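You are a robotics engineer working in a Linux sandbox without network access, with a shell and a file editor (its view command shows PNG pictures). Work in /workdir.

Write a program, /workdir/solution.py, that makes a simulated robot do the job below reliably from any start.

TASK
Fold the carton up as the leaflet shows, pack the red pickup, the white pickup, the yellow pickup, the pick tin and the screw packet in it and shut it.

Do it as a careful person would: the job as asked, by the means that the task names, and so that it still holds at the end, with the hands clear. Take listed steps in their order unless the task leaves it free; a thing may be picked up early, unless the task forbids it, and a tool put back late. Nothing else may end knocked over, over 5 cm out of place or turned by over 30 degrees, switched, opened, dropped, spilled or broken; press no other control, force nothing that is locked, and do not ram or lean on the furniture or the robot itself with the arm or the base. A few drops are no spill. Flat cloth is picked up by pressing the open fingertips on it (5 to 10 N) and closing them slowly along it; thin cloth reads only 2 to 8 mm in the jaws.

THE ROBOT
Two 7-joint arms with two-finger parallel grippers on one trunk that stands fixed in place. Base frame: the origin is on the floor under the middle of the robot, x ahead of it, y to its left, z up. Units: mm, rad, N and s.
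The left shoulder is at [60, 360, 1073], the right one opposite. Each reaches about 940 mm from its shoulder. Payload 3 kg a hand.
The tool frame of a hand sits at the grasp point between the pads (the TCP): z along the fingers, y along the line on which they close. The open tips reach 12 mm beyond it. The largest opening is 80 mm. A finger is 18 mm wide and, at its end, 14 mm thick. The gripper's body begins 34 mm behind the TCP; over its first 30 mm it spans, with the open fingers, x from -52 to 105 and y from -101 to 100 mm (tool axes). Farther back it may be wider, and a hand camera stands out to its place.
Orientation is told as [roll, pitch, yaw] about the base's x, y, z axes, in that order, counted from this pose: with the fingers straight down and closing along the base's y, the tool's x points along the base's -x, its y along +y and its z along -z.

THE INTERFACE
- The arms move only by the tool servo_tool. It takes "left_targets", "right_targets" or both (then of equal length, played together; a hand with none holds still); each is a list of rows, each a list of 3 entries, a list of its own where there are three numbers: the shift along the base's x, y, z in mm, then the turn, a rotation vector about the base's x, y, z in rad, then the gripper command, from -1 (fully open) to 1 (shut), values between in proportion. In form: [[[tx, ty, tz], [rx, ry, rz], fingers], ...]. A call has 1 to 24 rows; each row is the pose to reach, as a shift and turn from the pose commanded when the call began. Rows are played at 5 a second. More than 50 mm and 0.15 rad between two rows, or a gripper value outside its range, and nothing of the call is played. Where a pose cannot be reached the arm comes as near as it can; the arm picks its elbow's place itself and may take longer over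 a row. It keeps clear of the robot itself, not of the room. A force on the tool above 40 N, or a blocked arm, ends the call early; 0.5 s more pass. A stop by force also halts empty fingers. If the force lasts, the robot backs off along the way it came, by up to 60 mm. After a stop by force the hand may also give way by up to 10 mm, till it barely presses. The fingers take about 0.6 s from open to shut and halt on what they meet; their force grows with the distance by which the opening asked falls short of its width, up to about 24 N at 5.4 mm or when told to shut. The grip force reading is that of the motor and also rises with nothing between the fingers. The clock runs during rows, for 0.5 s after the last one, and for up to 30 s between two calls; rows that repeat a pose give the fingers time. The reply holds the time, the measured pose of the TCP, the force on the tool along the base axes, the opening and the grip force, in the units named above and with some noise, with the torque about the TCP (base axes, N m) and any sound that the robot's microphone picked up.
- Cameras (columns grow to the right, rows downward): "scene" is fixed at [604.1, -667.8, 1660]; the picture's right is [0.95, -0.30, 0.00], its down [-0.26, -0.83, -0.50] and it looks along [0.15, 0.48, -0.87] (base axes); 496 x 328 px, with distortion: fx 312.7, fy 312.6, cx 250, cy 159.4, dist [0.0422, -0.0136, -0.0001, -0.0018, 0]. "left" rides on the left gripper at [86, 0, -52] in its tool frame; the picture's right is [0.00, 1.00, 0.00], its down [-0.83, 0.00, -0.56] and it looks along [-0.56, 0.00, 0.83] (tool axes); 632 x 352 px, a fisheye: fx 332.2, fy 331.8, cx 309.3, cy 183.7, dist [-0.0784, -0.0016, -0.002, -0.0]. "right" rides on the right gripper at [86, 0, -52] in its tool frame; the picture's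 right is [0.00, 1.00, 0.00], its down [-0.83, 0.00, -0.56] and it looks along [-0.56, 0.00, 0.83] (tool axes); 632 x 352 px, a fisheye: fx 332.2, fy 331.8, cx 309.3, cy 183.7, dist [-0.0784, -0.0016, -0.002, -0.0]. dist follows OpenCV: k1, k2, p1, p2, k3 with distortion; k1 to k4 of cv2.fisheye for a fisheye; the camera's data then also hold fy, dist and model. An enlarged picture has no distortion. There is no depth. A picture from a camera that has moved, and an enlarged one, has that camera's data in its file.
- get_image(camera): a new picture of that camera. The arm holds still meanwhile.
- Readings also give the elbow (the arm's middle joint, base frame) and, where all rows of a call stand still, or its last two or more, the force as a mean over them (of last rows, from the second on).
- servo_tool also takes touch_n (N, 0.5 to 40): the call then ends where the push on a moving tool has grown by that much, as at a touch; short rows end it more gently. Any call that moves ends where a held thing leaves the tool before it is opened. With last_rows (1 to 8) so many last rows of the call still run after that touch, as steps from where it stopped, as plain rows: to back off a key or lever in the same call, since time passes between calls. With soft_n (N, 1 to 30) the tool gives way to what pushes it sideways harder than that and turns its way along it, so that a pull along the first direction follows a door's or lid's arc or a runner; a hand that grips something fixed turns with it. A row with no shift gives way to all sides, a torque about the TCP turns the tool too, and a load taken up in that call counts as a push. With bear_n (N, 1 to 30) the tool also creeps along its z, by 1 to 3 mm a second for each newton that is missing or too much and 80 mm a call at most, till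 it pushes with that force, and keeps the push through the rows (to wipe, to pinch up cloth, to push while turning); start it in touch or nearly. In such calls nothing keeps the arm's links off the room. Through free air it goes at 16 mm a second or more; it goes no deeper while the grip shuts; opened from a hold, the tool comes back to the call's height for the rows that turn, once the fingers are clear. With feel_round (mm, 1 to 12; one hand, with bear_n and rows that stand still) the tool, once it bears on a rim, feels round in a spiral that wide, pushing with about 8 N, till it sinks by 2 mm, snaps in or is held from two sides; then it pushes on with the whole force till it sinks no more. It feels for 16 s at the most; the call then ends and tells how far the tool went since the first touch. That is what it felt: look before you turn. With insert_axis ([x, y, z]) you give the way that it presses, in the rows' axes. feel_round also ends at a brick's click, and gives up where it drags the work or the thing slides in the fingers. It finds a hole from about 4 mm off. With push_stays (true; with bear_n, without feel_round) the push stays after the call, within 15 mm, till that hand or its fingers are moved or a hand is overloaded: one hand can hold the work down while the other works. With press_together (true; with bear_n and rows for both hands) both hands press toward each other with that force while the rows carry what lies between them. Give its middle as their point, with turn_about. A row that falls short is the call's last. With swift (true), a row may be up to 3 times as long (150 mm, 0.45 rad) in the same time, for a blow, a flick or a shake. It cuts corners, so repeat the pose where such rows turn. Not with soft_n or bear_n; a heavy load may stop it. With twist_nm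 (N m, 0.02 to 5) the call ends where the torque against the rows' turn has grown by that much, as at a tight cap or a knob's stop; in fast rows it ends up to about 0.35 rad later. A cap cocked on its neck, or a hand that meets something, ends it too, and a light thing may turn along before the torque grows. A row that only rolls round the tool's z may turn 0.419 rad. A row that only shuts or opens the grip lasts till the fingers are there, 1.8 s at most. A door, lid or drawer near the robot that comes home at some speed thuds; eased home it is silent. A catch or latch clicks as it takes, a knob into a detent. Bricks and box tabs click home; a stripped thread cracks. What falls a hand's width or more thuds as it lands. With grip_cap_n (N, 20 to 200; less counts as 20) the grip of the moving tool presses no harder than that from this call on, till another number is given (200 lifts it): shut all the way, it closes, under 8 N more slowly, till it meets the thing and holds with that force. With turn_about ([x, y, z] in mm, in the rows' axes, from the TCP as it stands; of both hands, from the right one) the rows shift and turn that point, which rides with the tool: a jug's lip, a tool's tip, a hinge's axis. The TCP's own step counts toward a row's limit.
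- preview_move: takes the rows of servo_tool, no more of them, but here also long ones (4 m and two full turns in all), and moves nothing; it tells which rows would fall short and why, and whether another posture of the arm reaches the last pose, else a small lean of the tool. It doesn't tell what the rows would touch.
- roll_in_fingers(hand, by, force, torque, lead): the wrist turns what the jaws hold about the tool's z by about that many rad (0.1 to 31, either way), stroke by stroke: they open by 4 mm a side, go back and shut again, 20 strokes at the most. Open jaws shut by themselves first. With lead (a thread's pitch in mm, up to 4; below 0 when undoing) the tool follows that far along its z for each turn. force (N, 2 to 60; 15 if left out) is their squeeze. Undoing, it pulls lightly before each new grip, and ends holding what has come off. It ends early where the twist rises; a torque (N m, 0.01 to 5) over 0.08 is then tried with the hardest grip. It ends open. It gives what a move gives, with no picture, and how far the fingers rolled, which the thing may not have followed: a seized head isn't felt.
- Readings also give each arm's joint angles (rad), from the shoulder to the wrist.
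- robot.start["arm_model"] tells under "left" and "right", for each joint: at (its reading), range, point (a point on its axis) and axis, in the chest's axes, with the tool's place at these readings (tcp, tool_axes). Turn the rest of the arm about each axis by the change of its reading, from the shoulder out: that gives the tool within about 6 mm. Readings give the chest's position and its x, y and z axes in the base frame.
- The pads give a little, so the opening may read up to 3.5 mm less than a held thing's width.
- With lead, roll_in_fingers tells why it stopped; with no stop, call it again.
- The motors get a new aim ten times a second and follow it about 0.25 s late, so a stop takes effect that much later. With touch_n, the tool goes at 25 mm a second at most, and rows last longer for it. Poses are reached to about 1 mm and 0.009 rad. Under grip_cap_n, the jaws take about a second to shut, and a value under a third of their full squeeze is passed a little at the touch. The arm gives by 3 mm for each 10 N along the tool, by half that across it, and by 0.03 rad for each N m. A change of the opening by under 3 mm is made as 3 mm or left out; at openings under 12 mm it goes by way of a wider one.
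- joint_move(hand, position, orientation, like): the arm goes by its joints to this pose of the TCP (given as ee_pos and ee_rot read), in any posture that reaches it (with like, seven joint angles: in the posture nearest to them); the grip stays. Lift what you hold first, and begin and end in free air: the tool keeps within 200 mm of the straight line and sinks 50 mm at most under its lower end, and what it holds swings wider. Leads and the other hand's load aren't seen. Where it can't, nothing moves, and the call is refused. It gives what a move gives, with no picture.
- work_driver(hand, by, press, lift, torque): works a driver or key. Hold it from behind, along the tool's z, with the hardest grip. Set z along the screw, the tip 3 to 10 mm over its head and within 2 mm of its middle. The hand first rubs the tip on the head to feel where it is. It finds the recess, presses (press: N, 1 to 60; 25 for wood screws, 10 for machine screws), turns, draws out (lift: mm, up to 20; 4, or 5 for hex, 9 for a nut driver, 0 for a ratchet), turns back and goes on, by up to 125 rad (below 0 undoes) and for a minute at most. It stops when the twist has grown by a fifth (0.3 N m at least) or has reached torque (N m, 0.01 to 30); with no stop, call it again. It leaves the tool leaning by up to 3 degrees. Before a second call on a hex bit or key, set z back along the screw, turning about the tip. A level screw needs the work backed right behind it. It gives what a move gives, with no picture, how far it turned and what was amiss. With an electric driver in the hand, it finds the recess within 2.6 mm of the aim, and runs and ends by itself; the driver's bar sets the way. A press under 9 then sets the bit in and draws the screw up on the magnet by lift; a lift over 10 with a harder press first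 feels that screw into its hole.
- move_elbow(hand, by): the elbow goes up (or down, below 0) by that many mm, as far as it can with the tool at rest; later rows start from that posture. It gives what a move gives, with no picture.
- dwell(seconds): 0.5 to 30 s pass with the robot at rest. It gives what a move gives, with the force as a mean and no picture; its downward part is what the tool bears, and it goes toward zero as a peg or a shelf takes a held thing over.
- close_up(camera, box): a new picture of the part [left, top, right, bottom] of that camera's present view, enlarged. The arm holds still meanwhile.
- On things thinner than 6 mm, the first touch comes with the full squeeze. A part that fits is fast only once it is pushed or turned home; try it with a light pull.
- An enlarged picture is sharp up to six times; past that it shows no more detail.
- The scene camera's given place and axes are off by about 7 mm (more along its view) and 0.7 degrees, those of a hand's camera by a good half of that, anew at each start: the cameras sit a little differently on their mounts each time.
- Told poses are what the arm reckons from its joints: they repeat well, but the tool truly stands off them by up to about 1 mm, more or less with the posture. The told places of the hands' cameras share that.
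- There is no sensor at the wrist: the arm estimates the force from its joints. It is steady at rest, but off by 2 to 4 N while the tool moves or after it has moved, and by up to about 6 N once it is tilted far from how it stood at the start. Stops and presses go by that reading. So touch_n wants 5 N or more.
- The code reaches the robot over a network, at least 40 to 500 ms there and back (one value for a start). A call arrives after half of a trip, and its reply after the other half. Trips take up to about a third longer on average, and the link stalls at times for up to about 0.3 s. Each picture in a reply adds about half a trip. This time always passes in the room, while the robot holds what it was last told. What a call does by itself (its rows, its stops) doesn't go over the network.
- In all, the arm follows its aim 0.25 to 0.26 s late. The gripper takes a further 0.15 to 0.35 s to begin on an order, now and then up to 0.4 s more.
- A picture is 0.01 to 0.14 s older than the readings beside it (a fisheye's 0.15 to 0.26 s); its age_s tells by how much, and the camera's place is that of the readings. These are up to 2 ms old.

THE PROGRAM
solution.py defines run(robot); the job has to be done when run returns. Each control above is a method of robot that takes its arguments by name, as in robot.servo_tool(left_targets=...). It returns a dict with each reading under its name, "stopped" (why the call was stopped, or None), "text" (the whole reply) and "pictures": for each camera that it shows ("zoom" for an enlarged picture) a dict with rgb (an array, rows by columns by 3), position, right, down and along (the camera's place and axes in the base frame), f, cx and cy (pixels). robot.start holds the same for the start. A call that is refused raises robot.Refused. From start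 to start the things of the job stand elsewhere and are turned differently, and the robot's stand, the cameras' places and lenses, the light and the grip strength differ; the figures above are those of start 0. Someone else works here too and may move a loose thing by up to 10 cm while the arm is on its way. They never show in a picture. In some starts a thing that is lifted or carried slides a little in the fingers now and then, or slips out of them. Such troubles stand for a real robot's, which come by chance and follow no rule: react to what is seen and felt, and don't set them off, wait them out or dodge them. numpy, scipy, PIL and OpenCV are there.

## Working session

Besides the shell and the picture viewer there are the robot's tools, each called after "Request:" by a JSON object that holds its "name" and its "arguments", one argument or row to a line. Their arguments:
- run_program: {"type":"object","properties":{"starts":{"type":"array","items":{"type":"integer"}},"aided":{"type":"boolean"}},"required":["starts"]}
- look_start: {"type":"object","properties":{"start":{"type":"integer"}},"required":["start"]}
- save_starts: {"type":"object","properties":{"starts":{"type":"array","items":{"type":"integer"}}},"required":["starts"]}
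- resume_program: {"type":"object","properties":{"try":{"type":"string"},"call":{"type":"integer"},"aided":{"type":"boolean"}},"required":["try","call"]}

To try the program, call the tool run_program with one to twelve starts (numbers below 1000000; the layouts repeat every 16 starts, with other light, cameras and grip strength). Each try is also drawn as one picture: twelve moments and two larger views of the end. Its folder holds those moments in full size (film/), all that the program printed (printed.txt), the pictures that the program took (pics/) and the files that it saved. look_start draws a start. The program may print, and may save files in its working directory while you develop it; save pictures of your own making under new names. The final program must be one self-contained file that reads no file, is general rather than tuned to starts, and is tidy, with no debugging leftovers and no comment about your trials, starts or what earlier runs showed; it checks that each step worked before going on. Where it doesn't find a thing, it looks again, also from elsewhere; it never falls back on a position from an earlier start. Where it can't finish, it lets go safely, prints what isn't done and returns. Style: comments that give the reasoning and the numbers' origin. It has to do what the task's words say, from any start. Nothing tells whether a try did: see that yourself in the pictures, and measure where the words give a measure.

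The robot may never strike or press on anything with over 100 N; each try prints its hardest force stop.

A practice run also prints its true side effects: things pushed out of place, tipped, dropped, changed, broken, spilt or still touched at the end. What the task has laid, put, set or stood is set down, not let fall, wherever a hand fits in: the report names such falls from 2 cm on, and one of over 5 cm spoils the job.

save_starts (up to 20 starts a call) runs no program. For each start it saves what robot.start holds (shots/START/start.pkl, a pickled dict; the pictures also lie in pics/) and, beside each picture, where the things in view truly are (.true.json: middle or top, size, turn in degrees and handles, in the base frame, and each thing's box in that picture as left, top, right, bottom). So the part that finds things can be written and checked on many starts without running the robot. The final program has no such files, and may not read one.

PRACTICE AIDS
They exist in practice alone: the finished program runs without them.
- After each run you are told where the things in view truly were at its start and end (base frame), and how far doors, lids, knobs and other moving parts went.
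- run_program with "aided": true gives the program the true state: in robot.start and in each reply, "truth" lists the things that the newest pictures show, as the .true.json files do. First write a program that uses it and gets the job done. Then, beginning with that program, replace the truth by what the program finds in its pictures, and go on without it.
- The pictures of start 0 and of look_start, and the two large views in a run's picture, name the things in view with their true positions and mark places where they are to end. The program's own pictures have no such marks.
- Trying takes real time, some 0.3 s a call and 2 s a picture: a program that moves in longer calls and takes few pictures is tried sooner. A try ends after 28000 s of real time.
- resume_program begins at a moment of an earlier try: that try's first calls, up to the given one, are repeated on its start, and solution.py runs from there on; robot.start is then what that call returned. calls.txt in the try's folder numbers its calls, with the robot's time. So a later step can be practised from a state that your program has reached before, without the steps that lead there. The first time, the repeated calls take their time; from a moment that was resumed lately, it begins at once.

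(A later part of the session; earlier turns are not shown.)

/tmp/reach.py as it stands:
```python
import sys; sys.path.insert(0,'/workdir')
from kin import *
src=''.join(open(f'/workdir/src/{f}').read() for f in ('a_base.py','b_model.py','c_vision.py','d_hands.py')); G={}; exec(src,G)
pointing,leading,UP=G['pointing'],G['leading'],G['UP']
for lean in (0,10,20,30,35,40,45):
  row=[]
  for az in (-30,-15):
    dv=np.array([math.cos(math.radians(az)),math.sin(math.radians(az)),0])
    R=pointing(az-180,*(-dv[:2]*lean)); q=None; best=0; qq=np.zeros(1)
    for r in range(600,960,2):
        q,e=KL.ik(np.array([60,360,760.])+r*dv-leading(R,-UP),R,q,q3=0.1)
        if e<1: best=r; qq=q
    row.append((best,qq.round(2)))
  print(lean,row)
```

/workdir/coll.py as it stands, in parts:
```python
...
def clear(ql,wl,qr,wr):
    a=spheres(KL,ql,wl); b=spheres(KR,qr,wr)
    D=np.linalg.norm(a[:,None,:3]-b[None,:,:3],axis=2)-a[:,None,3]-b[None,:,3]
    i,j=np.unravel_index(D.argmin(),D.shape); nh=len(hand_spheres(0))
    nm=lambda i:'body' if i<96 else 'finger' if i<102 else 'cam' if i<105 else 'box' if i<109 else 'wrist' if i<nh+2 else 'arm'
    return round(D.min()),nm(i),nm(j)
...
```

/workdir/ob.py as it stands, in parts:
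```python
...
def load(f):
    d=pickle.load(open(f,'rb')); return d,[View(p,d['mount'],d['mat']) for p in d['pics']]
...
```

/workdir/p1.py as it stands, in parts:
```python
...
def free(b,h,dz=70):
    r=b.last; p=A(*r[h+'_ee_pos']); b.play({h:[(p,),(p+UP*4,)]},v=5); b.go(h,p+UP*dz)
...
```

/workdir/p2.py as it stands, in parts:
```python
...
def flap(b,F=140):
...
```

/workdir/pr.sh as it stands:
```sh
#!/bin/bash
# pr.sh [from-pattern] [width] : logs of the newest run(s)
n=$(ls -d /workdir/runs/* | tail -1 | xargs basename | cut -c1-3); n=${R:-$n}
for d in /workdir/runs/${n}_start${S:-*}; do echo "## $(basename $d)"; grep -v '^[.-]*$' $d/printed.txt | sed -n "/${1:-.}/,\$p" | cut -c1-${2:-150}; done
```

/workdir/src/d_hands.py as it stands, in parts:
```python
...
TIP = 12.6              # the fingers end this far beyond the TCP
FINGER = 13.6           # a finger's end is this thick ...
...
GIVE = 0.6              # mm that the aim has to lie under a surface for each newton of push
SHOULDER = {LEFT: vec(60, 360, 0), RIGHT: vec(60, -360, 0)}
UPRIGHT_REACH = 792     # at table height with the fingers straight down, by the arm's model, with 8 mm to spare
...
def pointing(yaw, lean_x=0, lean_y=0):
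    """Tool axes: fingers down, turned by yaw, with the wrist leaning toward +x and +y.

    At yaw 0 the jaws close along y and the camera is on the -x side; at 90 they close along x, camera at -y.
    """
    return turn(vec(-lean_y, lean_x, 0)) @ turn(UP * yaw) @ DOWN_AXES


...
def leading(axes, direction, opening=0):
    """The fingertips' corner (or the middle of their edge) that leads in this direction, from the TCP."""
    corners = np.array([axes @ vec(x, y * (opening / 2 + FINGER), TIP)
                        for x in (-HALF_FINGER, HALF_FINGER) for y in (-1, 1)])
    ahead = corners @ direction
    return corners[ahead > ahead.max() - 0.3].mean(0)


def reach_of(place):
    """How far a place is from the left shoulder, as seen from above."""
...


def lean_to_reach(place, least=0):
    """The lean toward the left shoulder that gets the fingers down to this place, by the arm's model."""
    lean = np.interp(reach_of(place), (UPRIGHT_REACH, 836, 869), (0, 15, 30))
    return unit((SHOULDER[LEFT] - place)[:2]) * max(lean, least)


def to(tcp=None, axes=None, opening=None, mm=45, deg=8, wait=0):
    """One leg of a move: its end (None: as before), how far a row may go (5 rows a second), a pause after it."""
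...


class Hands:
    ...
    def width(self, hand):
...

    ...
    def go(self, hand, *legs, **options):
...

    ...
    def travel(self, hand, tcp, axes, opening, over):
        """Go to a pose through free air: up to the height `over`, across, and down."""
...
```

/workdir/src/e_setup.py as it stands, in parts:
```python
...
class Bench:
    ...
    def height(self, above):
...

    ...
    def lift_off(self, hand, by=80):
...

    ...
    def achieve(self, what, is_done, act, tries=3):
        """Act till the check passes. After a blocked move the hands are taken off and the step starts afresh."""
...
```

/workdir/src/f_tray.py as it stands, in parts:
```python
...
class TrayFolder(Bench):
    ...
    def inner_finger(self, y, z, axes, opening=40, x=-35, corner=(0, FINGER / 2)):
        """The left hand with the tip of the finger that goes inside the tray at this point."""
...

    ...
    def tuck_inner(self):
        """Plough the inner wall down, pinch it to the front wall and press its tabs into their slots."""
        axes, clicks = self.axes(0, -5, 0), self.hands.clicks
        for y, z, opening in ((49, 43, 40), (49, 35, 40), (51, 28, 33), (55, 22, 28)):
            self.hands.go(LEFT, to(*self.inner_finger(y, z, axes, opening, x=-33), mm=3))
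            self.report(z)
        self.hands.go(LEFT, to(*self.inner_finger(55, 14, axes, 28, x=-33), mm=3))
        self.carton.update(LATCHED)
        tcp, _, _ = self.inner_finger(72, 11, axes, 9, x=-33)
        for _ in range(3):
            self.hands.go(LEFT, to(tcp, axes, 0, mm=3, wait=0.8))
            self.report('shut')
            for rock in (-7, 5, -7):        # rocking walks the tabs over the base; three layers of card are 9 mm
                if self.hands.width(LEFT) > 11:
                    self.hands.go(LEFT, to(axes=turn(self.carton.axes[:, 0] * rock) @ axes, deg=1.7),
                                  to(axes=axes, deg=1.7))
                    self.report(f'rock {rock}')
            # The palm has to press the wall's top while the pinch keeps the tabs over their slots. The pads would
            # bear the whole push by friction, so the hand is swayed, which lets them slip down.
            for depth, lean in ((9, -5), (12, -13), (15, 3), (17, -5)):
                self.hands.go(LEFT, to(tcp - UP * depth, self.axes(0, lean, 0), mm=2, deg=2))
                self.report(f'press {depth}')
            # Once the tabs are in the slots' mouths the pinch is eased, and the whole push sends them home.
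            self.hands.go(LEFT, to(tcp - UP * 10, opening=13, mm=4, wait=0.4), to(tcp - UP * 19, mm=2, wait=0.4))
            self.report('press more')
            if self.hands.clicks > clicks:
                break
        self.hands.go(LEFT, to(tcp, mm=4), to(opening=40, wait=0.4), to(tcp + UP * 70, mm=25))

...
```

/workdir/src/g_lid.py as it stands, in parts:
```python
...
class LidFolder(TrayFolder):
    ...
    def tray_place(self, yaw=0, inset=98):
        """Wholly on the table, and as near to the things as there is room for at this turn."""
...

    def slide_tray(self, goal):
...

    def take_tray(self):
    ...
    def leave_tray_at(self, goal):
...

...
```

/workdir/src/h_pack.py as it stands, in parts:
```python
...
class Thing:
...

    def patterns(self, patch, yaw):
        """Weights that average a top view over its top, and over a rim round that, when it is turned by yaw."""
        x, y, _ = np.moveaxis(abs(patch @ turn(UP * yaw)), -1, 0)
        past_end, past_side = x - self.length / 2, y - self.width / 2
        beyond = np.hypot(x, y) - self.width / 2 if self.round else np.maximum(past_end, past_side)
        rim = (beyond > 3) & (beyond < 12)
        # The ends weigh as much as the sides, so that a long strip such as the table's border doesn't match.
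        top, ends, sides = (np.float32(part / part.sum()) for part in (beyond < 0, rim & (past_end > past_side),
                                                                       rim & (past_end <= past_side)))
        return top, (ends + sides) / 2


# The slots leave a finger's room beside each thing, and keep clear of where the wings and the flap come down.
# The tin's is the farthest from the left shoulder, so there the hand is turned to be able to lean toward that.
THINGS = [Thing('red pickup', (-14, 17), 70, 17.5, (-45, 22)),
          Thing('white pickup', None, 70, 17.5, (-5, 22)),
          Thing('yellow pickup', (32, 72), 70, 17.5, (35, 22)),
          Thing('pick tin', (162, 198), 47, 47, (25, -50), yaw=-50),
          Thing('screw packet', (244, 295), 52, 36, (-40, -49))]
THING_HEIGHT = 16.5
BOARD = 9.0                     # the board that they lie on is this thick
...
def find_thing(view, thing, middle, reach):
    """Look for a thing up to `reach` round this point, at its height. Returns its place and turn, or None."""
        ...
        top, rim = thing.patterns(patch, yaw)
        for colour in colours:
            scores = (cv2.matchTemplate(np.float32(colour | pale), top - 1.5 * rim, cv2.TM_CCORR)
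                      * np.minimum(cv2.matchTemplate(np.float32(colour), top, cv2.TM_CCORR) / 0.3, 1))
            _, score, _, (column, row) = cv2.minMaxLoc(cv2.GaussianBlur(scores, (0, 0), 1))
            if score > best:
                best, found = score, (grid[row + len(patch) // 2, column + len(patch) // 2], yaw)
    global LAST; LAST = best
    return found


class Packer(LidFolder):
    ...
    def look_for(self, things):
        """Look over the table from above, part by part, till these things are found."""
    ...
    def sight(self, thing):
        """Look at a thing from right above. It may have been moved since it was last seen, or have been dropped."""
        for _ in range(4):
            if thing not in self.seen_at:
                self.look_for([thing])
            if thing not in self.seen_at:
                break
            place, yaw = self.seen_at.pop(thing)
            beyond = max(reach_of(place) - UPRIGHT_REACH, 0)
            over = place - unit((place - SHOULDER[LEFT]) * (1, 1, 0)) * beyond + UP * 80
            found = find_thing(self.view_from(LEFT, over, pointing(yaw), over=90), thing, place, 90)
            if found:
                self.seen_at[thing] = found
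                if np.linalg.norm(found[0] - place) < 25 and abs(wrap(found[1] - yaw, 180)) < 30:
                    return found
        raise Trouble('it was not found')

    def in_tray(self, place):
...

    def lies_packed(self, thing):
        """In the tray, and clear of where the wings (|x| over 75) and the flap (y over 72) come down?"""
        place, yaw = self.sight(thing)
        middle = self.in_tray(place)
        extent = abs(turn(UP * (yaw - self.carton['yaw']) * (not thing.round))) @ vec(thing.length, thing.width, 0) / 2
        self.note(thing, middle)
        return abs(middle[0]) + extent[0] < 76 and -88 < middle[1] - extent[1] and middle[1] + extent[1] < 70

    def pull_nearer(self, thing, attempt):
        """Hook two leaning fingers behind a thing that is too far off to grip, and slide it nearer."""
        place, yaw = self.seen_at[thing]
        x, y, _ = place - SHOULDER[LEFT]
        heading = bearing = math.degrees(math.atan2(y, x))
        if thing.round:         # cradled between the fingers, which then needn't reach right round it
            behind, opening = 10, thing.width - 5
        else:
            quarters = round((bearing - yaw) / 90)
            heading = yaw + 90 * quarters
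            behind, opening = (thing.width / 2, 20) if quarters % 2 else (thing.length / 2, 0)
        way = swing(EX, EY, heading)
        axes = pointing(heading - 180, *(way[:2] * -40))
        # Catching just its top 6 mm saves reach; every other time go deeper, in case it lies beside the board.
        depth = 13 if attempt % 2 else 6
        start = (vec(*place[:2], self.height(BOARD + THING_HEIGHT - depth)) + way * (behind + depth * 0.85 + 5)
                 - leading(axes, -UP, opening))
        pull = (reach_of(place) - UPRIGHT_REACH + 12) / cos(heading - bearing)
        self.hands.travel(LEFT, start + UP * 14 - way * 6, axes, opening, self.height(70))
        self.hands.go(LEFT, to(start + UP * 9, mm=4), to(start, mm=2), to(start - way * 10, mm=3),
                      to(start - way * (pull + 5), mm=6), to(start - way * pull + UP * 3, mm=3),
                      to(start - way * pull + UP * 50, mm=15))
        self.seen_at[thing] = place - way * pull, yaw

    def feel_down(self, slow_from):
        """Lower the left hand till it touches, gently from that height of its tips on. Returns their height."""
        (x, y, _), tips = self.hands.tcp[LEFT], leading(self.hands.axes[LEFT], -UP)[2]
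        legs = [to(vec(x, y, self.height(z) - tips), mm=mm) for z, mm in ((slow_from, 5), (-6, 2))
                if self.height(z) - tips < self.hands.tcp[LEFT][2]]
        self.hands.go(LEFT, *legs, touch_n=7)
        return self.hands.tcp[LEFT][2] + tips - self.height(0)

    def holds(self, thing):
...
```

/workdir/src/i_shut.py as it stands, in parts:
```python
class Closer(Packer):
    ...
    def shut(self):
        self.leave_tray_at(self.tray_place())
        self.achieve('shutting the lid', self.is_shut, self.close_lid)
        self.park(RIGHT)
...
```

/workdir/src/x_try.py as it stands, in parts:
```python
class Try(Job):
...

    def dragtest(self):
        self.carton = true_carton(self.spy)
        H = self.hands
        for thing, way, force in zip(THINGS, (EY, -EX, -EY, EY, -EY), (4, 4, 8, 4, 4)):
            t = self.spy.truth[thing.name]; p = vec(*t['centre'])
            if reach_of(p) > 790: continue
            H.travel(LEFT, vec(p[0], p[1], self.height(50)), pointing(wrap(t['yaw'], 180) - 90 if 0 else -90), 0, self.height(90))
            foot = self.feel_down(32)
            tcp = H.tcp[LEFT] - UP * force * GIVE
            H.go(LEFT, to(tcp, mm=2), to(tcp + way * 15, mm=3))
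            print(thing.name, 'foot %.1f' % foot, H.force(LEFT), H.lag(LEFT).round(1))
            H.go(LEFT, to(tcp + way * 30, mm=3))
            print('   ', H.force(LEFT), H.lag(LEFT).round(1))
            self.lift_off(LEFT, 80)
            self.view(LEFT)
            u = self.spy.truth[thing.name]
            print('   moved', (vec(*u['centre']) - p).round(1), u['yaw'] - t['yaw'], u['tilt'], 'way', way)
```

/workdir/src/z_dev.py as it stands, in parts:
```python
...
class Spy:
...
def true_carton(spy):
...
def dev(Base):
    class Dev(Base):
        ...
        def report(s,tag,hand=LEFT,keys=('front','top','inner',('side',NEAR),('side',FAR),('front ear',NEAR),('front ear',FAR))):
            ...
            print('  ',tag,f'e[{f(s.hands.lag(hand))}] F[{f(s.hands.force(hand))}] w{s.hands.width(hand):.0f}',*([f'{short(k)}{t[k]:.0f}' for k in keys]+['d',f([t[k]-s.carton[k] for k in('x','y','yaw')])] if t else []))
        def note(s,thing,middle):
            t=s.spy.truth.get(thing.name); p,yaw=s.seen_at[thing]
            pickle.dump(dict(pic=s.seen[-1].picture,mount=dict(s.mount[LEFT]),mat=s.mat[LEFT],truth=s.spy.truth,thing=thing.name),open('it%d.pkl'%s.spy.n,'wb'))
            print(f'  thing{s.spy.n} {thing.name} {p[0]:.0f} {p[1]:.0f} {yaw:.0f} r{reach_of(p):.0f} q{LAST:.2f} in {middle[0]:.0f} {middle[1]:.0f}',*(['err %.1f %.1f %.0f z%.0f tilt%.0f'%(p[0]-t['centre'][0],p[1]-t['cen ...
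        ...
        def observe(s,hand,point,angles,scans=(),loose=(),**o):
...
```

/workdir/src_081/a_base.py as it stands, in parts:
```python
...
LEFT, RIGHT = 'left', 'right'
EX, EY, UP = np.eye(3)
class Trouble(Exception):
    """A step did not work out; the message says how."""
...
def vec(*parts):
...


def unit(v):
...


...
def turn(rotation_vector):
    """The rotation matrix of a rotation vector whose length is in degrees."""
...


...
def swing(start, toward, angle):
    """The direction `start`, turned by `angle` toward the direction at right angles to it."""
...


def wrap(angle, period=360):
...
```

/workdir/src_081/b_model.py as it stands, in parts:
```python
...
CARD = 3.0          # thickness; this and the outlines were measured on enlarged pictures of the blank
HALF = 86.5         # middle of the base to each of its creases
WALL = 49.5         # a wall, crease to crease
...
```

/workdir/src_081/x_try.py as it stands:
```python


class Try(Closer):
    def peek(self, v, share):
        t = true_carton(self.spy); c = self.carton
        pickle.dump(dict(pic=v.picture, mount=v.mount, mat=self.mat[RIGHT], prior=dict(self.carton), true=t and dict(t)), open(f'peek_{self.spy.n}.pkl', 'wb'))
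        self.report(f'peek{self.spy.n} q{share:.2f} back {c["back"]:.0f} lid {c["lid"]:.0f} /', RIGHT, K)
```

```bash
cd /workdir && sed -i 's/q=None; best=0/q=np.array([.3,.7,0,1.8,0,.7,-3]); best=0/' /tmp/reach.py && echo "print(KL.rng)" >> /tmp/reach.py && python /tmp/reach.py
```

```text
0 [(802, array([ 0.5 ,  1.45,  0.1 ,  0.47, -0.1 ,  1.23, -3.12])), (802, array([ 0.23,  1.45,  0.1 ,  0.47, -0.1 ,  1.23, -3.12]))]
10 [(826, array([ 0.49,  1.42,  0.1 ,  0.56, -0.11,  0.99, -3.11])), (826, array([ 0.23,  1.42,  0.1 ,  0.56, -0.11,  0.99, -3.11]))]
20 [(856, array([ 0.49,  1.47,  0.1 ,  0.53, -0.12,  0.8 , -3.11])), (856, array([ 0.23,  1.47,  0.1 ,  0.53, -0.12,  0.8 , -3.11]))]
30 [(878, array([ 0.49,  1.49,  0.1 ,  0.57, -0.14,  0.56, -3.1 ])), (878, array([ 0.22,  1.49,  0.1 ,  0.57, -0.14,  0.56, -3.1 ]))]
35 [(888, array([ 0.49,  1.57,  0.1 ,  0.47, -0.13,  0.5 , -3.11])), (888, array([ 0.23,  1.57,  0.1 ,  0.47, -0.13,  0.5 , -3.11]))]
40 [(894, array([ 0.49,  1.57,  0.1 ,  0.5 , -0.15,  0.37, -3.09])), (894, array([ 0.23,  1.57,  0.1 ,  0.5 , -0.15,  0.37, -3.09]))]
45 [(898, array([ 0.49,  1.59,  0.1 ,  0.51, -0.17,  0.25, -3.07])), (898, array([ 0.22,  1.59,  0.1 ,  0.51, -0.17,  0.25, -3.07]))]
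[[-2.86234  2.86234]
 [-1.72788  1.72788]
 [-2.86234  2.86234]
 [ 0.10472  3.03687]
 [-2.86234  2.86234]
 [-0.57596  3.12414]
 [-3.64774  2.07694]]
```

```bash
cd /workdir && for s in 23 25 24 27; do R=084 S=$s ./pr.sh '== fold_front' 130 | sed '/== fold_back/,$d' | grep -v wound | tail -14; done; cat ob.py | head -30
```

```text
   shut e[-0 -1 2] F[3 -0 6] w9 FR90 TO59 IN120 Sn88 Sf88 FEn90 FEf90 d -4 -2 0
   press 9 e[-0 -1 11] F[-3 6 22] w9 FR90 TO60 IN120 Sn88 Sf88 FEn90 FEf90 d -3 -2 0
   press 12 e[1 -1 13] F[-1 7 25] w9 FR90 TO60 IN119 Sn88 Sf88 FEn90 FEf90 d -3 -2 0
   press 15 e[2 -2 13] F[-2 6 24] w9 FR90 TO61 IN119 Sn88 Sf88 FEn90 FEf90 d -3 -2 0
   press 17 e[1 -2 15] F[-0 4 26] w9 FR90 TO61 IN118 Sn88 Sf88 FEn90 FEf90 d -3 -2 0
   press more e[2 -2 16] F[1 4 27] w13 FR90 TO70 IN107 Sn88 Sf88 FEn90 FEf90 d -2 -2 0
   shut e[-1 -0 -1] F[2 2 -1] w9 FR90 TO72 IN108 Sn88 Sf88 FEn90 FEf90 d -6 -1 0
   press 9 e[-0 -1 6] F[0 6 11] w9 FR90 TO72 IN108 Sn88 Sf88 FEn90 FEf90 d -6 -1 0
   press 12 e[-1 -1 12] F[-3 7 23] w9 FR90 TO72 IN108 Sn88 Sf88 FEn90 FEf90 d -6 -3 -1
   press 15 e[1 -2 11] F[-3 6 20] w9 FR90 TO72 IN108 Sn88 Sf88 FEn90 FEf90 d -4 -3 0
   press 17 e[1 -2 14] F[-2 6 25] w9 FR90 TO72 IN108 Sn88 Sf88 FEn90 FEf90 d -5 -3 -1
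   NOTE heard: click, click
   press more e[3 -3 15] F[4 2 22] w13 FR90 TO82 IN98 Sn89 Sf89 FEn90 FEf90 d -3 -2 0
  see203 l q0.92 583 -260 -0.4 err -1.0 -0.4 -0.4 FR79/90
   49 e[0 -3 7] F[0 0 10] w40 FR84 TO58 IN35 Sn83 Sf83 FEn88 FEf89 d -0 2 0
   pivot e[0 -0 2] F[4 1 4] w40 FR91 TO59 IN30 Sn84 Sf84 FEn97 FEf97 d -1 1 1
   43 e[1 -0 6] F[0 3 13] w39 FR91 TO55 IN47 Sn84 Sf84 FEn96 FEf96 d -1 1 1
   35 e[0 -1 4] F[2 0 8] w40 FR91 TO56 IN64 Sn85 Sf85 FEn94 FEf94 d -1 1 1
   28 e[0 -0 2] F[2 -2 5] w33 FR90 TO68 IN67 Sn87 Sf87 FEn93 FEf93 d -1 2 1
   22 e[1 -0 2] F[2 -2 5] w26 FR90 TO76 IN72 Sn88 Sf88 FEn91 FEf91 d -1 1 0
   shut e[0 -1 3] F[-0 1 9] w9 FR90 TO70 IN110 Sn88 Sf88 FEn90 FEf90 d -1 -0 0
   press 9 e[1 -1 12] F[-2 5 22] w9 FR90 TO70 IN110 Sn88 Sf88 FEn90 FEf90 d -1 -1 0
   press 12 e[1 -1 14] F[-1 5 25] w9 FR90 TO71 IN109 Sn88 Sf88 FEn90 FEf90 d -0 -1 0
   press 15 e[2 -1 14] F[-4 6 27] w9 FR90 TO73 IN107 Sn88 Sf88 FEn90 FEf90 d -0 -1 0
   press 17 e[2 -2 15] F[-2 6 27] w9 FR90 TO74 IN106 Sn88 Sf88 FEn90 FEf90 d -0 -1 0
   NOTE heard: click, click
   press more e[1 -3 13] F[-2 4 24] w13 FR90 TO87 IN92 Sn89 Sf89 FEn91 FEf91 d -0 -1 0
  see212 l q0.92 593 -255 -0.7 err 0.2 -0.6 0.3 FR79/89
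   35 e[1 -1 4] F[-1 1 6] w40 FR91 TO99 IN19 Sn91 Sf91 FEn94 FEf94 d -0 -3 1
   28 e[1 -1 3] F[-0 -3 5] w33 FR91 TO99 IN33 Sn91 Sf91 FEn93 FEf93 d -0 -0 1
   22 e[1 -1 3] F[-1 -2 5] w27 FR90 TO99 IN46 Sn91 Sf91 FEn92 FEf92 d -0 1 1
   shut e[1 -4 5] F[-2 -3 7] w22 FR89 TO95 IN65 Sn90 Sf90 FEn90 FEf90 d -1 2 -0
   rock -7 e[1 -3 4] F[-2 -2 8] w17 FR89 TO81 IN86 Sn88 Sf88 FEn90 FEf90 d -1 1 -0
   rock 5 e[1 -1 5] F[-2 0 7] w12 FR90 TO69 IN106 Sn88 Sf88 FEn91 FEf91 d -1 -0 -0
   rock -7 e[2 -2 4] F[0 -2 5] w9 FR90 TO74 IN106 Sn88 Sf88 FEn90 FEf90 d -0 -2 -0
   NOTE heard: click, click
   press 9 e[2 -2 12] F[-6 5 21] w9 FR90 TO81 IN100 Sn89 Sf89 FEn90 FEf90 d -0 -2 -0
   press 12 e[3 -2 11] F[-2 2 20] w9 FR90 TO81 IN99 Sn89 Sf89 FEn90 FEf90 d -0 -2 -0
   press 15 e[2 -3 11] F[-5 2 21] w9 FR90 TO81 IN99 Sn89 Sf89 FEn90 FEf90 d -0 -2 -0
   press 17 e[2 -3 13] F[-5 2 24] w9 FR90 TO82 IN98 Sn89 Sf89 FEn90 FEf90 d -1 -3 -0
   press more e[4 -3 14] F[-1 -2 21] w13 FR90 TO89 IN90 Sn89 Sf89 FEn90 FEf90 d -1 -2 -0
  see193 l q0.88 585 -174 -1.3 err -1.0 1.6 -0.3 FR78/89
   pivot e[-0 -0 2] F[0 -3 7] w40 FR90 TO76 IN10 Sn86 Sf86 FEn103 FEf102 d -0 -3 1
   43 e[-0 -1 7] F[-2 1 12] w39 FR91 TO82 IN12 Sn89 Sf89 FEn103 FEf103 d -0 -3 1
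   35 e[0 -1 12] F[-4 5 21] w39 FR91 TO79 IN24 Sn90 Sf90 FEn102 FEf102 d -0 -4 1
   28 e[-0 -2 4] F[1 -1 8] w33 FR91 TO99 IN32 Sn91 Sf91 FEn93 FEf93 d -0 -2 1
   22 e[-0 -2 4] F[0 -4 6] w28 FR91 TO99 IN44 Sn91 Sf91 FEn92 FEf92 d -0 0 1
   shut e[0 -2 5] F[-3 -3 8] w19 FR89 TO85 IN78 Sn89 Sf89 FEn90 FEf90 d -1 2 -0
   rock -7 e[0 -1 5] F[1 -2 6] w10 FR90 TO70 IN109 Sn88 Sf88 FEn90 FEf90 d -1 -1 -0
   press 9 e[1 -1 13] F[-6 4 23] w9 FR90 TO71 IN110 Sn88 Sf88 FEn90 FEf90 d -0 -2 -0
   press 12 e[1 -1 15] F[-4 5 26] w9 FR90 TO76 IN104 Sn89 Sf89 FEn90 FEf90 d -0 -2 -0
   NOTE heard: click, click
   press 15 e[2 -2 16] F[-6 5 28] w9 FR90 TO80 IN101 Sn89 Sf89 FEn90 FEf90 d -0 -2 -0
   press 17 e[2 -2 16] F[0 2 30] w9 FR90 TO80 IN100 Sn89 Sf89 FEn90 FEf90 d -0 -2 -0
   press more e[1 -3 14] F[-3 -0 24] w13 FR90 TO88 IN91 Sn89 Sf89 FEn91 FEf91 d -0 -2 -0
  see196 l q0.92 587 -231 -1.9 err -0.5 0.7 -0.9 FR79/89
"""ob.py RUNGLOB [stage] : replay saved observations; ob.py file.pkl draws"""
import glob,sys,pickle,time,numpy as np
src=''.join(open(f).read() for f in sorted(glob.glob('/workdir/src/[a-x]_*.py'))); exec(src)
def short(k): return k[:2].upper() if isinstance(k,str) else ''.join(w[0] for w in k[0].split()).upper()+'nf'[k[1]>0]
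def load(f):
    d=pickle.load(open(f,'rb')); return d,[View(p,d['mount'],d['mat']) for p in d['pics']]
def draw(v,c,k=2):
    im=cv2.resize(v.picture['rgb'],None,fx=k,fy=k,interpolation=cv2.INTER_CUBIC).copy(); e=Edges(v,c); e.find(3)
    for p,o,w in zip(e.pixel,e.offset,e.weight): cv2.circle(im,tuple(np.int32(p*k+k/2)),2,(0,255,0) if w>.04 and abs(o)<2 else (255,0,0),-1)
    return im
if __name__=='__main__':
    from PIL import Image
    if sys.argv[1]=='draw':
        ims=[]
        for a in sys.argv[2:]:
            r,n=a.split(':'); d,vs=load(glob.glob(f'runs/*{r}/obs{int(n):04d}.pkl')[0]); c,q=Bench.interpret(vs[:1],Carton(d['prior']),d['scans'],d['loose']); ims.append(draw(vs[0],c,2 if len(sys.argv)<4 else 1))
        if len(ims)>1:
            ims+=[ims[0]*0]*(len(ims)%2); ims=[np.hstack(ims[i:i+2]) for i in range(0,len(ims),2)]
        Image.fromarray(np.vstack(ims)).save('v/a.png'); sys.exit()
    n=0
    for f in sorted(sum([glob.glob(f'runs/{g}/obs*.pkl') for g in sys.argv[1].split(',')],[])):
        d,vs=load(f)
        if not d['true'] or len(sys.argv)>2 and d['stage'] not in sys.argv[2]: continue
        t=d['true']; p=Carton(d['prior'])
        if max(abs(p[k]-t[k]) for k in 'xy')>10: p.update(x=t['x']+3,y=t['y']-3)
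        t0=time.time(); c,q=Bench.interpret(vs[:1],p,d['scans'],d['loose']); n+=1
        ks=[*d['scans'],*d['loose']]
        if max(abs(c[k]-t[k]) for k in 'xy')>2.2 or abs(c['yaw']-t['yaw'])>1.3 or any(abs(c[k]-t[k])>5 for k in ks) or q<.6:
            print(f[5:-4].replace('/obs',':'),d['hand'][0],'q%.2f'%q,*['%.1f'%(c[k]-t[k]) for k in('x','y','yaw')],*[f'{short(k)}{c[k]:.0f}/{t[k]:.0f}' for k in ks],'%.1fs'%(time.time()-t0))
    print(n,'replayed')
```

```bash
cd /workdir && python - <<'E'
import pickle,glob
for s in (23,25,24,16):
    out=[]
    for f in sorted(glob.glob(f'runs/084_start{s}/obs*.pkl')):
        d=pickle.load(open(f,'rb')); t=d['true']
        if t and t['top']>40: out.append(f"{f[-8:-4]}{d['stage'][-5:]}:{t['front']:.0f}/{t['top']:.0f}/{t['inner']:.0f}")
    print(s,' '.join(out[:24]), '...', out[-1])
E
```

```text
23 0203front:90/82/98 0207_back:90/82/98 0213_back:90/80/100 0219_back:90/80/101 0222_back:90/79/101 0228_back:90/79/102 0232_back:90/78/102 0244_back:90/77/103 0248wings:90/77/104 0257wings:90/76/104 0261wings:90/76/104 0271wings:90/76/105 0275wings:90/76/105 0289wings:90/75/105 0293wings:90/75/105 0306wings:90/74/106 0310_flap:90/74/106 0322_flap:90/74/106 0326_flap:90/74/106 0335_flap:90/73/107 0340pack:90/72/107 0346pack:90/72/107 0355pack:90/72/107 0361pack:90/72/107 ... 0481shut:90/72/107
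25 0212front:89/87/92 0216_back:89/87/92 0222_back:90/86/95 0228_back:90/86/95 0231_back:90/86/95 0237_back:90/85/95 0241_back:90/85/95 0253_back:90/85/96 0257wings:90/84/96 0266wings:90/84/96 0270wings:90/84/96 0280wings:90/84/96 0284wings:90/84/97 0298wings:90/84/97 0302wings:90/84/97 0315wings:90/83/97 0319_flap:90/83/97 0331_flap:90/83/98 0335_flap:90/83/98 0344_flap:90/82/98 0349pack:90/81/98 0355pack:90/81/98 0363pack:90/81/98 0372pack:90/81/98 ... 0501pack:90/80/99
24 0193front:89/89/90 0197_back:89/89/90 0203_back:90/89/92 0209_back:90/89/92 0212_back:90/89/92 0218_back:90/89/92 0222_back:90/89/92 0234_back:90/89/92 0238wings:90/89/92 0247wings:90/89/92 0251wings:90/89/92 0261wings:90/89/92 0265wings:90/89/92 0279wings:90/89/91 0283wings:90/89/91 0296wings:90/89/91 0300_flap:90/89/91 0312_flap:90/89/91 0316_flap:90/89/91 0325_flap:90/90/91 0330pack:89/89/90 0336pack:89/89/90 0345pack:89/89/90 0351pack:89/89/90 ... 0479shut:89/89/91
16 0192front:89/88/91 0196_back:89/88/91 0202_back:90/88/92 0208_back:90/88/92 0211_back:90/88/92 0217_back:90/88/92 0221_back:90/88/92 0233_back:90/88/93 0237wings:90/88/93 0246wings:90/88/93 0250wings:90/88/93 0260wings:90/88/93 0264wings:90/88/93 0278wings:90/87/93 0282wings:90/87/93 0295wings:90/87/93 0299_flap:90/87/93 0311_flap:90/87/94 0315_flap:90/87/94 0324_flap:90/86/94 0329pack:89/86/94 0335pack:89/86/94 0344pack:89/86/94 0350pack:89/86/94 ... 0499shut:89/86/94
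```

```bash
cd /workdir && cp -r src src_084 && python - <<'E'
import re
p='src/h_pack.py'; s=open(p).read()
s=s.replace('''    def patterns(self, patch, yaw):
        """Weights that average a top view over its top, and over a rim round that, when it is turned by yaw."""
        x, y, _ = np.moveaxis(abs(patch @ turn(UP * yaw)), -1, 0)
        past_end, past_side = x - self.length / 2, y - self.width / 2
        beyond = np.hypot(x, y) - self.width / 2 if self.round else np.maximum(past_end, past_side)
        rim = (beyond > 3) & (beyond < 12)
        # The ends weigh as much as the sides, so that a long strip such as the table's border doesn't match.
        top, ends, sides = (np.float32(part / part.sum()) for part in (beyond < 0, rim & (past_end > past_side),
                                                                       rim & (past_end <= past_side)))
        return top, (ends + sides) / 2
''','''    def outside(self, offsets, yaw):
        """How far these offsets from its middle lie outside it when it is turned by yaw, and whether past an end."""
        x, y, _ = np.moveaxis(abs(offsets @ turn(UP * yaw)), -1, 0)
        past_end, past_side = x - self.length / 2, y - self.width / 2
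        return np.hypot(x, y) - self.width / 2 if self.round else np.maximum(past_end, past_side), past_end > past_side

    def patterns(self, patch, yaw):
        """Weights that average a top view over its top, and over a rim round that."""
        beyond, at_end = self.outside(patch, yaw)
        rim = (beyond > 3) & (beyond < 12)
        # The ends weigh as much as the sides, so that a long strip such as the table's border doesn't match.
        top, ends, sides = (np.float32(part / part.sum()) for part in (beyond < 0, rim & at_end, rim & ~at_end))
        return top, (ends + sides) / 2
''')
s=s.replace("(-45, 22))","(-45, 28))").replace("(-5, 22))","(-5, 28))").replace("(35, 22))","(35, 28))").replace("(25, -50), yaw","(25, -46), yaw").replace("(-40, -49))","(-40, -42))")
s=s.replace("# The slots leave a finger's room beside each thing, and keep clear of where the wings and the flap come down.",
"# The slots leave a finger's room beside each thing, and keep clear of the back ears, the wings and the flap.")
i=s.index("    def lies_packed(self, thing):")
s=s[:i]+'''    def lies_packed(self, thing):
        """In the tray, and clear of where the wings (|x| over 76) and the flap (y over 73) come down?"""
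        place, yaw = self.sight(thing)
        middle = self.in_tray(place)
        extent = abs(turn(UP * (yaw - self.carton['yaw']) * (not thing.round))) @ vec(thing.length, thing.width, 0) / 2
        self.note(thing, middle)
        return abs(middle[0]) + extent[0] < 76 and -88 < middle[1] - extent[1] and middle[1] + extent[1] < 73

    # -- where the tray stands

    def packing_place(self):
        """If the table stands far off, the tray is left to overhang it a little, so that the slots are in reach."""
        return self.tray_place(inset=np.clip(630 - self.front['x'], 72, 98))

    def tray_stands_at(self, goal):
        """The right camera sees the tray only to about 8 mm from here, so it just checks what the left hand knows."""
        def is_near(other):
            return (np.linalg.norm(self.in_tray(other.place(0, 0, 0))) < 13
                    and abs(wrap(self.carton['yaw'] - other['yaw'])) < 4)

        known = self.carton
        self.observe(RIGHT, (0, -260, 250), (90, 0, 0), {'back': (10, 60)}, over=250)
        if not is_near(known):
            return False
        self.carton = known
        return is_near(goal)

    def stand_tray_at(self, goal):
        self.achieve('standing the tray in its place', lambda: self.tray_stands_at(goal),
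                     lambda _: self.leave_tray_at(goal))

    def seat_front(self):
        """The front wall's top creeps up while the tray is held by it, so the palm presses it home once more."""
        self.take_tray()
        self.slide_tray(self.packing_place())
        tcp = self.hands.tcp[LEFT]      # the palm meets the wall 24 mm lower; 16 mm more make about 27 N
        self.hands.go(LEFT, to(opening=13, wait=0.6), to(tcp - UP * 20, mm=6), to(tcp - UP * 40, mm=2, wait=2))
        self.report('seat')
        self.hands.go(LEFT, to(tcp - UP * 20, mm=4), to(opening=30, wait=0.4), to(tcp + UP * 60, mm=15))

    # -- moving the things

    def feel_down(self, slow_from):
        """Lower the left hand till it touches, gently from that height of its tips on. Returns their height."""
        (x, y, _), tips = self.hands.tcp[LEFT], leading(self.hands.axes[LEFT], -UP)[2]
        legs = [to(vec(x, y, self.height(z) - tips), mm=mm) for z, mm in ((slow_from, 5), (-6, 2))
                if self.height(z) - tips < self.hands.tcp[LEFT][2]]
        self.hands.go(LEFT, *legs, touch_n=7)
        return self.hands.tcp[LEFT][2] + tips - self.height(0)

    def drag(self, thing, shift, aside=0):
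        """Slide a thing with the shut fingertips on its top; they have more friction on it than it has below."""
        place, yaw = self.seen_at[thing]
        x, y, _ = place - SHOULDER[LEFT]
        axes = pointing(math.degrees(math.atan2(y, x)) - 180, *lean_to_reach(place + aside))
        above = vec(*(place + aside)[:2], self.height(WALL + 8)) - leading(axes, -UP)
        self.hands.travel(LEFT, above, axes, 0, self.height(90))
        top = self.feel_down(BOARD + THING_HEIGHT + 6)
        tcp, shift = self.hands.tcp[LEFT] - UP * 5 * GIVE, shift * (1, 1, 0)
        self.hands.go(LEFT, to(tcp, mm=2), to(tcp + shift, mm=5))
        self.report(f'dragged {top:.1f} {shift.round()}', LEFT, ())
        self.lift_off(LEFT, 70)
        self.seen_at[thing] = place + shift, yaw

    def way_clear(self, thing):
        """The shortest shift that gives both fingers room beside a thing, which may have landed close to another."""
        place, yaw = self.seen_at[thing]
        view = self.view(LEFT)
        others = {other: find_thing(view, other, place, 110) for other in THINGS if other is not thing}
        across = swing(EY, -EX, yaw) * (thing.width / 2 + 10 + FINGER / 2)

        def room(shift):        # 13 mm round a finger's middle are enough
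            points = place + shift + np.outer((-1, 0, 1), across)
            gaps = [other.outside(points - found[0], found[1])[0] for other, found in others.items() if found]
            return min(13, np.min(gaps + [abs(self.in_tray(points)[:, :2]).max(1) - HALF - CARD]))

        shifts = [swing(EX, EY, angle) * length for length in (20, 40, 60) for angle in range(0, 360, 30)]
        return max([np.zeros(3)] + [shift for shift in shifts if reach_of(place + shift) < UPRIGHT_REACH], key=room)

    def holds(self, thing):
        return thing.width - 5 < self.hands.width(LEFT) < thing.width + 5

    def release(self):
        self.loaded.clear()
        self.hands.go(LEFT, to(opening=self.hands.width(LEFT) + 9, wait=0.8),
                      to(self.hands.tcp[LEFT] + UP * 20, mm=8), to(self.hands.tcp[LEFT] + UP * 70, mm=25))

    def lower_into_tray(self, thing, axes):
        """Carry what the hand holds to its slot and down, till it rests on the base or on another thing."""
        # It stays just clear of the other things as long as it can, so that it wouldn't fall far.
        # Over the wall it has 24 mm to spare, in case it has slid or tilted in the fingers.
        low, high = self.hands.tcp[LEFT][2] + 26 - self.height(0), WALL + CARD + 24 + self.GRIP_AT + TIP
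        x, y, _ = (0, 150, 0) if self.in_tray(self.hands.tcp[LEFT])[1] > 150 else self.in_tray(self.hands.tcp[LEFT])
        self.hands.go(LEFT, to(self.hands.tcp[LEFT] + UP * 26, mm=8), to(self.carton.place(x, y, low), axes, mm=25))
        for share in (1, 0.8, 0.6):     # if it lands on an ear or a wall, try nearer to the middle
            if not self.holds(thing):
                break
            slot = self.carton.place(*vec(*thing.slot) * share, high)
            self.hands.go(LEFT, to(vec(*self.hands.tcp[LEFT][:2], slot[2]), mm=25), to(slot, mm=25))
            tips = self.feel_down(CARD + self.GRIP_AT + 12) if self.holds(thing) else np.inf
            self.report(f'down {tips:.1f}', LEFT, ())
            if tips < CARD + THING_HEIGHT + self.GRIP_AT + 6:
                self.seen_at[thing] = vec(*slot[:2], self.height(20)), wrap(self.carton['yaw'], 180) - 90
                return
        raise Trouble('it found no room in the tray' if self.holds(thing) else 'it slipped out of the fingers')

    def carry_in(self, thing):
        # It is taken with the lean that its slot needs, so that it stays level all the way.
        place, yaw = self.seen_at[thing]
        upright = pointing(0, *lean_to_reach(self.carton.place(*thing.slot, 0)) @ turn(UP * thing.yaw)[:2, :2])
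        axes = turn(UP * yaw) @ upright
        self.hands.travel(LEFT, vec(*place[:2], self.height(WALL + 8 + TIP)), axes, thing.width + 20, self.height(90))
        foot = self.feel_down(BOARD + 8)
        self.report(f'foot {foot:.1f}', LEFT, ())
        taken = self.hands.tcp[LEFT] + UP * self.GRIP_AT
        self.hands.go(LEFT, to(taken, mm=3), to(opening=0, wait=1))
        if not self.holds(thing):
            raise Trouble('it is not in the fingers')
        self.loaded.add(LEFT)
        try:
            if not self.tray_stands_at(self.packing_place()):
                raise Trouble('the tray has been moved')
            self.lower_into_tray(thing, self.carton.axes @ turn(UP * thing.yaw) @ upright)
        except Trouble:
            if self.holds(thing):       # it goes back to where it was taken
                self.hands.travel(LEFT, taken + UP * 8, axes, 0, self.height(WALL + 45))
                self.feel_down(BOARD + 8)
            else:
                del self.seen_at[thing]
            raise
        finally:
            self.release()

    def fetch(self, thing, attempt):
        place, _ = self.seen_at[thing]
        inside, beyond = self.in_tray(place) * (1, 1, 0), reach_of(place) - UPRIGHT_REACH
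        if abs(inside).max() < HALF:        # it has slipped in, or been knocked; the fingers keep off the walls
            return self.drag(thing, self.carton.place(*thing.slot, 0) - place,
                             self.carton.axes @ (np.clip(inside, -62, 62) - inside))
        if beyond > 5:
            nearer = unit((SHOULDER[LEFT] - place) * (1, 1, 0))
            return self.drag(thing, nearer * (beyond + 12), nearer * thing.width / 8)
        shift = self.way_clear(thing) if attempt else np.zeros(3)
        if shift.any():
            self.drag(thing, shift)
        else:
            self.carry_in(thing)

    def note(self, thing, middle):
        pass

    def pack(self):
        def is_packed(thing):
            self.stand_tray_at(self.packing_place())
            return self.lies_packed(thing)

        def turn_of(thing):
            """Those nearest to the tray go first, and what has to be drawn nearer waits till its way is clear."""
            if thing not in self.seen_at:
                return np.inf, 0
            place, _ = self.seen_at[thing]
            return max(reach_of(place), UPRIGHT_REACH - 7), np.linalg.norm(self.in_tray(place))

        self.stand_tray_at(self.packing_place())
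        self.look_for(THINGS)
        for thing in sorted(THINGS, key=turn_of) * 2:       # the second round finds what a later one has knocked aside
            self.achieve(f'packing the {thing.name}', lambda: is_packed(thing), lambda n: self.fetch(thing, n), tries=7)
        self.stand_tray_at(self.tray_place())
'''
open(p,'w').write(s)
p='src/i_shut.py'; s=open(p).read()
s=s.replace("        self.leave_tray_at(self.tray_place())\n","")
open(p,'w').write(s)
p='src/d_hands.py'; s=open(p).read()
s=s.replace("(UPRIGHT_REACH, 836, 869), (0, 15, 30))","(UPRIGHT_REACH, 836, 869, 884), (0, 15, 30, 42))")
open(p,'w').write(s)
p='src/f_tray.py'; s=open(p).read()
s=s.replace("to(tcp - UP * 19, mm=2, wait=0.4))","to(tcp - UP * 21, mm=2, wait=2))")
s=s.replace('''        for y, z, opening in ((49, 43, 40), (49, 35, 40), (51, 28, 33), (55, 22, 28)):
            self.hands.go(LEFT, to(*self.inner_finger(y, z, axes, opening, x=-33), mm=3))''','''        for y, z, opening, wait in ((49, 43, 40, 0), (49, 35, 40, 2), (51, 28, 33, 0), (55, 22, 28, 0)):
            self.hands.go(LEFT, to(*self.inner_finger(y, z, axes, opening, x=-33), mm=3, wait=wait))''')
open(p,'w').write(s)
E
cat dr | head -5; sed -n 1,200p dry.py 2>/dev/null | head -70
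```

```text
#!/bin/bash
# dr Class "stages" "x y yaw room"...
c=$1; st=$2; shift 2; i=0; for a in "$@"; do python dry2.py $c "$st" $a > /tmp/dr$i 2>&1 & i=$((i+1)); done; wait; for k in $(seq 0 $((i-1))); do cat /tmp/dr$k; done
"""dry.py RUN CALL: play solution.py on a kinematic stand-in from a saved state (catches typos, reach, arm-arm)"""
import sys,glob,pickle,os,io,contextlib,runpy,numpy as np
from coll import *
run=glob.glob(f'runs/{int(sys.argv[1]):03d}_*')[0]; st=run.split('start')[1]
t=float(open(run+'/calls.txt').read().split('\n')[int(sys.argv[2])-1].split()[1])
best=None
for f in sorted(glob.glob(f'runs/*start{st}/state.pkl')):
    if f.split('/')[1]>run.split('/')[1]: continue
    for k,v in pickle.load(open(f,'rb')).items():
        if best is None or abs(k[0]-t)<=abs(best[0][0]-t)+.05: best=(k,v)
k,(P,R,Gp,T)=best
if len(sys.argv)>3:
    x,y,a=map(float,sys.argv[3].split(',')); T['carton']={**T['carton'],'centre':[x,y,741],'yaw':a}
    for n in('lid flap','right lid wing','left lid wing'): T['carton '+n]={'name':'carton '+n,'now':20,'centre':[0,0,0]}
S=pickle.load(open(f'/workdir/shots/{int(st)%16}/start.pkl','rb'))
class Mock:
    class Refused(Exception): pass
    def __init__(s):
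        s.p=dict(P); s.R=dict(R); s.g=dict(Gp); s.t=k[0]; s.n=0; s.q={h:ikp(K,s.p[h],s.R[h])[0] for h,K in((L,KL),(Rt,KR))}
        s.start={**S,**s.rep()}; s.start['left_ee_pos']=list(k[1]); s.start['right_ee_pos']=list(k[2])
    def rep(s,**kw):
        r={'clock':s.t,'stopped':None,'text':'','truth':list(T.values()) if s.n==0 else [],'pictures':S['pictures']}
        for h in(L,Rt): r.update({h+'_ee_pos':list(s.p[h]),h+'_ee_rot':list(rpy_of(s.R[h])),h+'_grip_width':40*(1-s.g[h]),h+'_contact_force':[0,0,0],h+'_grasp_force':0,h+'_joint angles':list(s.q[h]),h+'_wrist_torque':[0,0,0]})
        return r
    def servo_tool(s,**kw):
        s.n+=1; rows={h:kw[h+'_targets'] for h in(L,Rt) if h+'_targets' in kw}; p0,R0_=dict(s.p),dict(s.R); worst=(99,); err=0; N=len(next(iter(rows.values())))
        for i in range(N):
            for h in rows:
                d,a,s.g[h]=rows[h][i]; s.p[h]=p0[h]+d; s.R[h]=rv(a)@R0_[h]
                s.q[h],e=(KL if h==L else KR).ik(s.p[h],s.R[h],s.q[h],30)
                if e>1.5:
                    q2,e2=ikp(KL if h==L else KR,s.p[h],s.R[h])
                    if e2<e: s.q[h],e=q2,e2; print(f'call {s.n}: reseed {h}',file=sys.stderr) if e2<1.5 else 0
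                if e>err: err,eh,ep=e,h,s.p[h].round()
            if i%2==0 or i==N-1: worst=min(worst,clear(s.q[L],40*(1-s.g[L]),s.q[Rt],40*(1-s.g[Rt])))
        s.t+=N*.2+.6
        if err>1.5: print(f'call {s.n}: {eh} short {err:.0f} at {ep} q4 {s.q[eh][3]:.2f} q7 {s.q[eh][6]:.2f}',file=sys.stderr)
        if worst[0]<35: print(f'call {s.n}: clearance {worst} L{s.p[L].round()} R{s.p[Rt].round()}',file=sys.stderr)
        return s.rep()
    def __getattr__(s,n):
        def f(**kw): s.n+=1; return s.rep()
        return f
os.makedirs('/tmp/dry',exist_ok=True); os.chdir('/tmp/dry'); m=Mock()
with contextlib.redirect_stdout(io.StringIO()): runpy.run_path('/workdir/solution.py')['run'](m)
print('dry ok',m.n,'calls',round(m.t-k[0]),'s')
```

```bash
cd /workdir && python - <<'E'
p='src/h_pack.py'; s=open(p).read()
a=s.index("    def lies_packed(self, thing):"); b=s.index("    # -- where the tray stands")
s=s[:a]+'''    def off_limits(self, thing, margin=0):
        """How far a thing lies outside the room that the wings (|x| over 76) and the flap (y over 73) leave free."""
        place, yaw = self.seen_at[thing]
        extent = abs(turn(UP * (yaw - self.carton['yaw']) * (not thing.round))) @ vec(thing.length, thing.width, 0) / 2
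        middle = self.in_tray(place) * (1, 1, 0)
        self.note(thing, middle, margin)
        return middle - np.clip(middle, vec(-76, -88, -99) + extent + margin, vec(76, 73, 99) - extent - margin)

'''+s[b:]
s=s.replace('''            return self.drag(thing, self.carton.place(*thing.slot, 0) - place,
''','''            return self.drag(thing, self.carton.axes @ -self.off_limits(thing, margin=8),
''')
s=s.replace('''            nearer = unit((SHOULDER[LEFT] - place) * (1, 1, 0))
            return self.drag(thing, nearer * (beyond + 12), nearer * thing.width / 8)''','''            nearer = unit((SHOULDER[LEFT] - place) * (1, 1, 0))     # pressed within 12 mm of its near edge it might tip
            return self.drag(thing, nearer * (beyond + 12), nearer * (thing.width / 2 - 12))''')
s=s.replace("            return self.lies_packed(thing)\n","            self.sight(thing)\n            return not self.off_limits(thing).any()\n")
s=s.replace("def note(self, thing, middle):","def note(self, thing, middle, margin):")
s=s.replace("                    return found\n        raise Trouble('it was not found')","                    return\n        raise Trouble('it was not found')")
open(p,'w').write(s)
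p='src/z_dev.py'; s=open(p).read()
s=s.replace("def note(s,thing,middle):\n","def note(s,thing,middle,margin):\n            if margin: return\n")
open(p,'w').write(s)
p='src/x_try.py'; s=open(p).read()
s=s[:s.index("    def dragtest")]+'''    def dragtest(self):
        self.carton = true_carton(self.spy); self.carton['x'] += 0
        things = sorted(THINGS, key=lambda t: reach_of(vec(*self.spy.truth[t.name]['centre'])))
        def seen(thing, e=0):
            self.view(LEFT); t = self.spy.truth[thing.name]; p = vec(*t['centre'])
            self.seen_at[thing] = p + e * unit((SHOULDER[LEFT] - p) * (1, 1, 0)), wrap(t['yaw'], 180) - 90
            print('  ', thing.name, p, t['yaw'], t['tilt'], 'r%.0f' % reach_of(p))
        thing = things[-1]
        for e, out in ((3, 30), (-3, 40), (0, 0)):
            seen(thing)
            if out:
                p = self.seen_at[thing][0]
                self.drag(thing, unit((p - SHOULDER[LEFT]) * (1, 1, 0)) * min(10, 875 - reach_of(p)))
            seen(thing, e)
            p = self.seen_at[thing][0]; nearer = unit((SHOULDER[LEFT] - p) * (1, 1, 0))
            self.drag(thing, nearer * 20, nearer * (thing.width / 2 - 12))
        seen(thing)
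'''
open(p,'w').write(s)
E
./mk Try "dragtest end"
```

```text
(no output)
```

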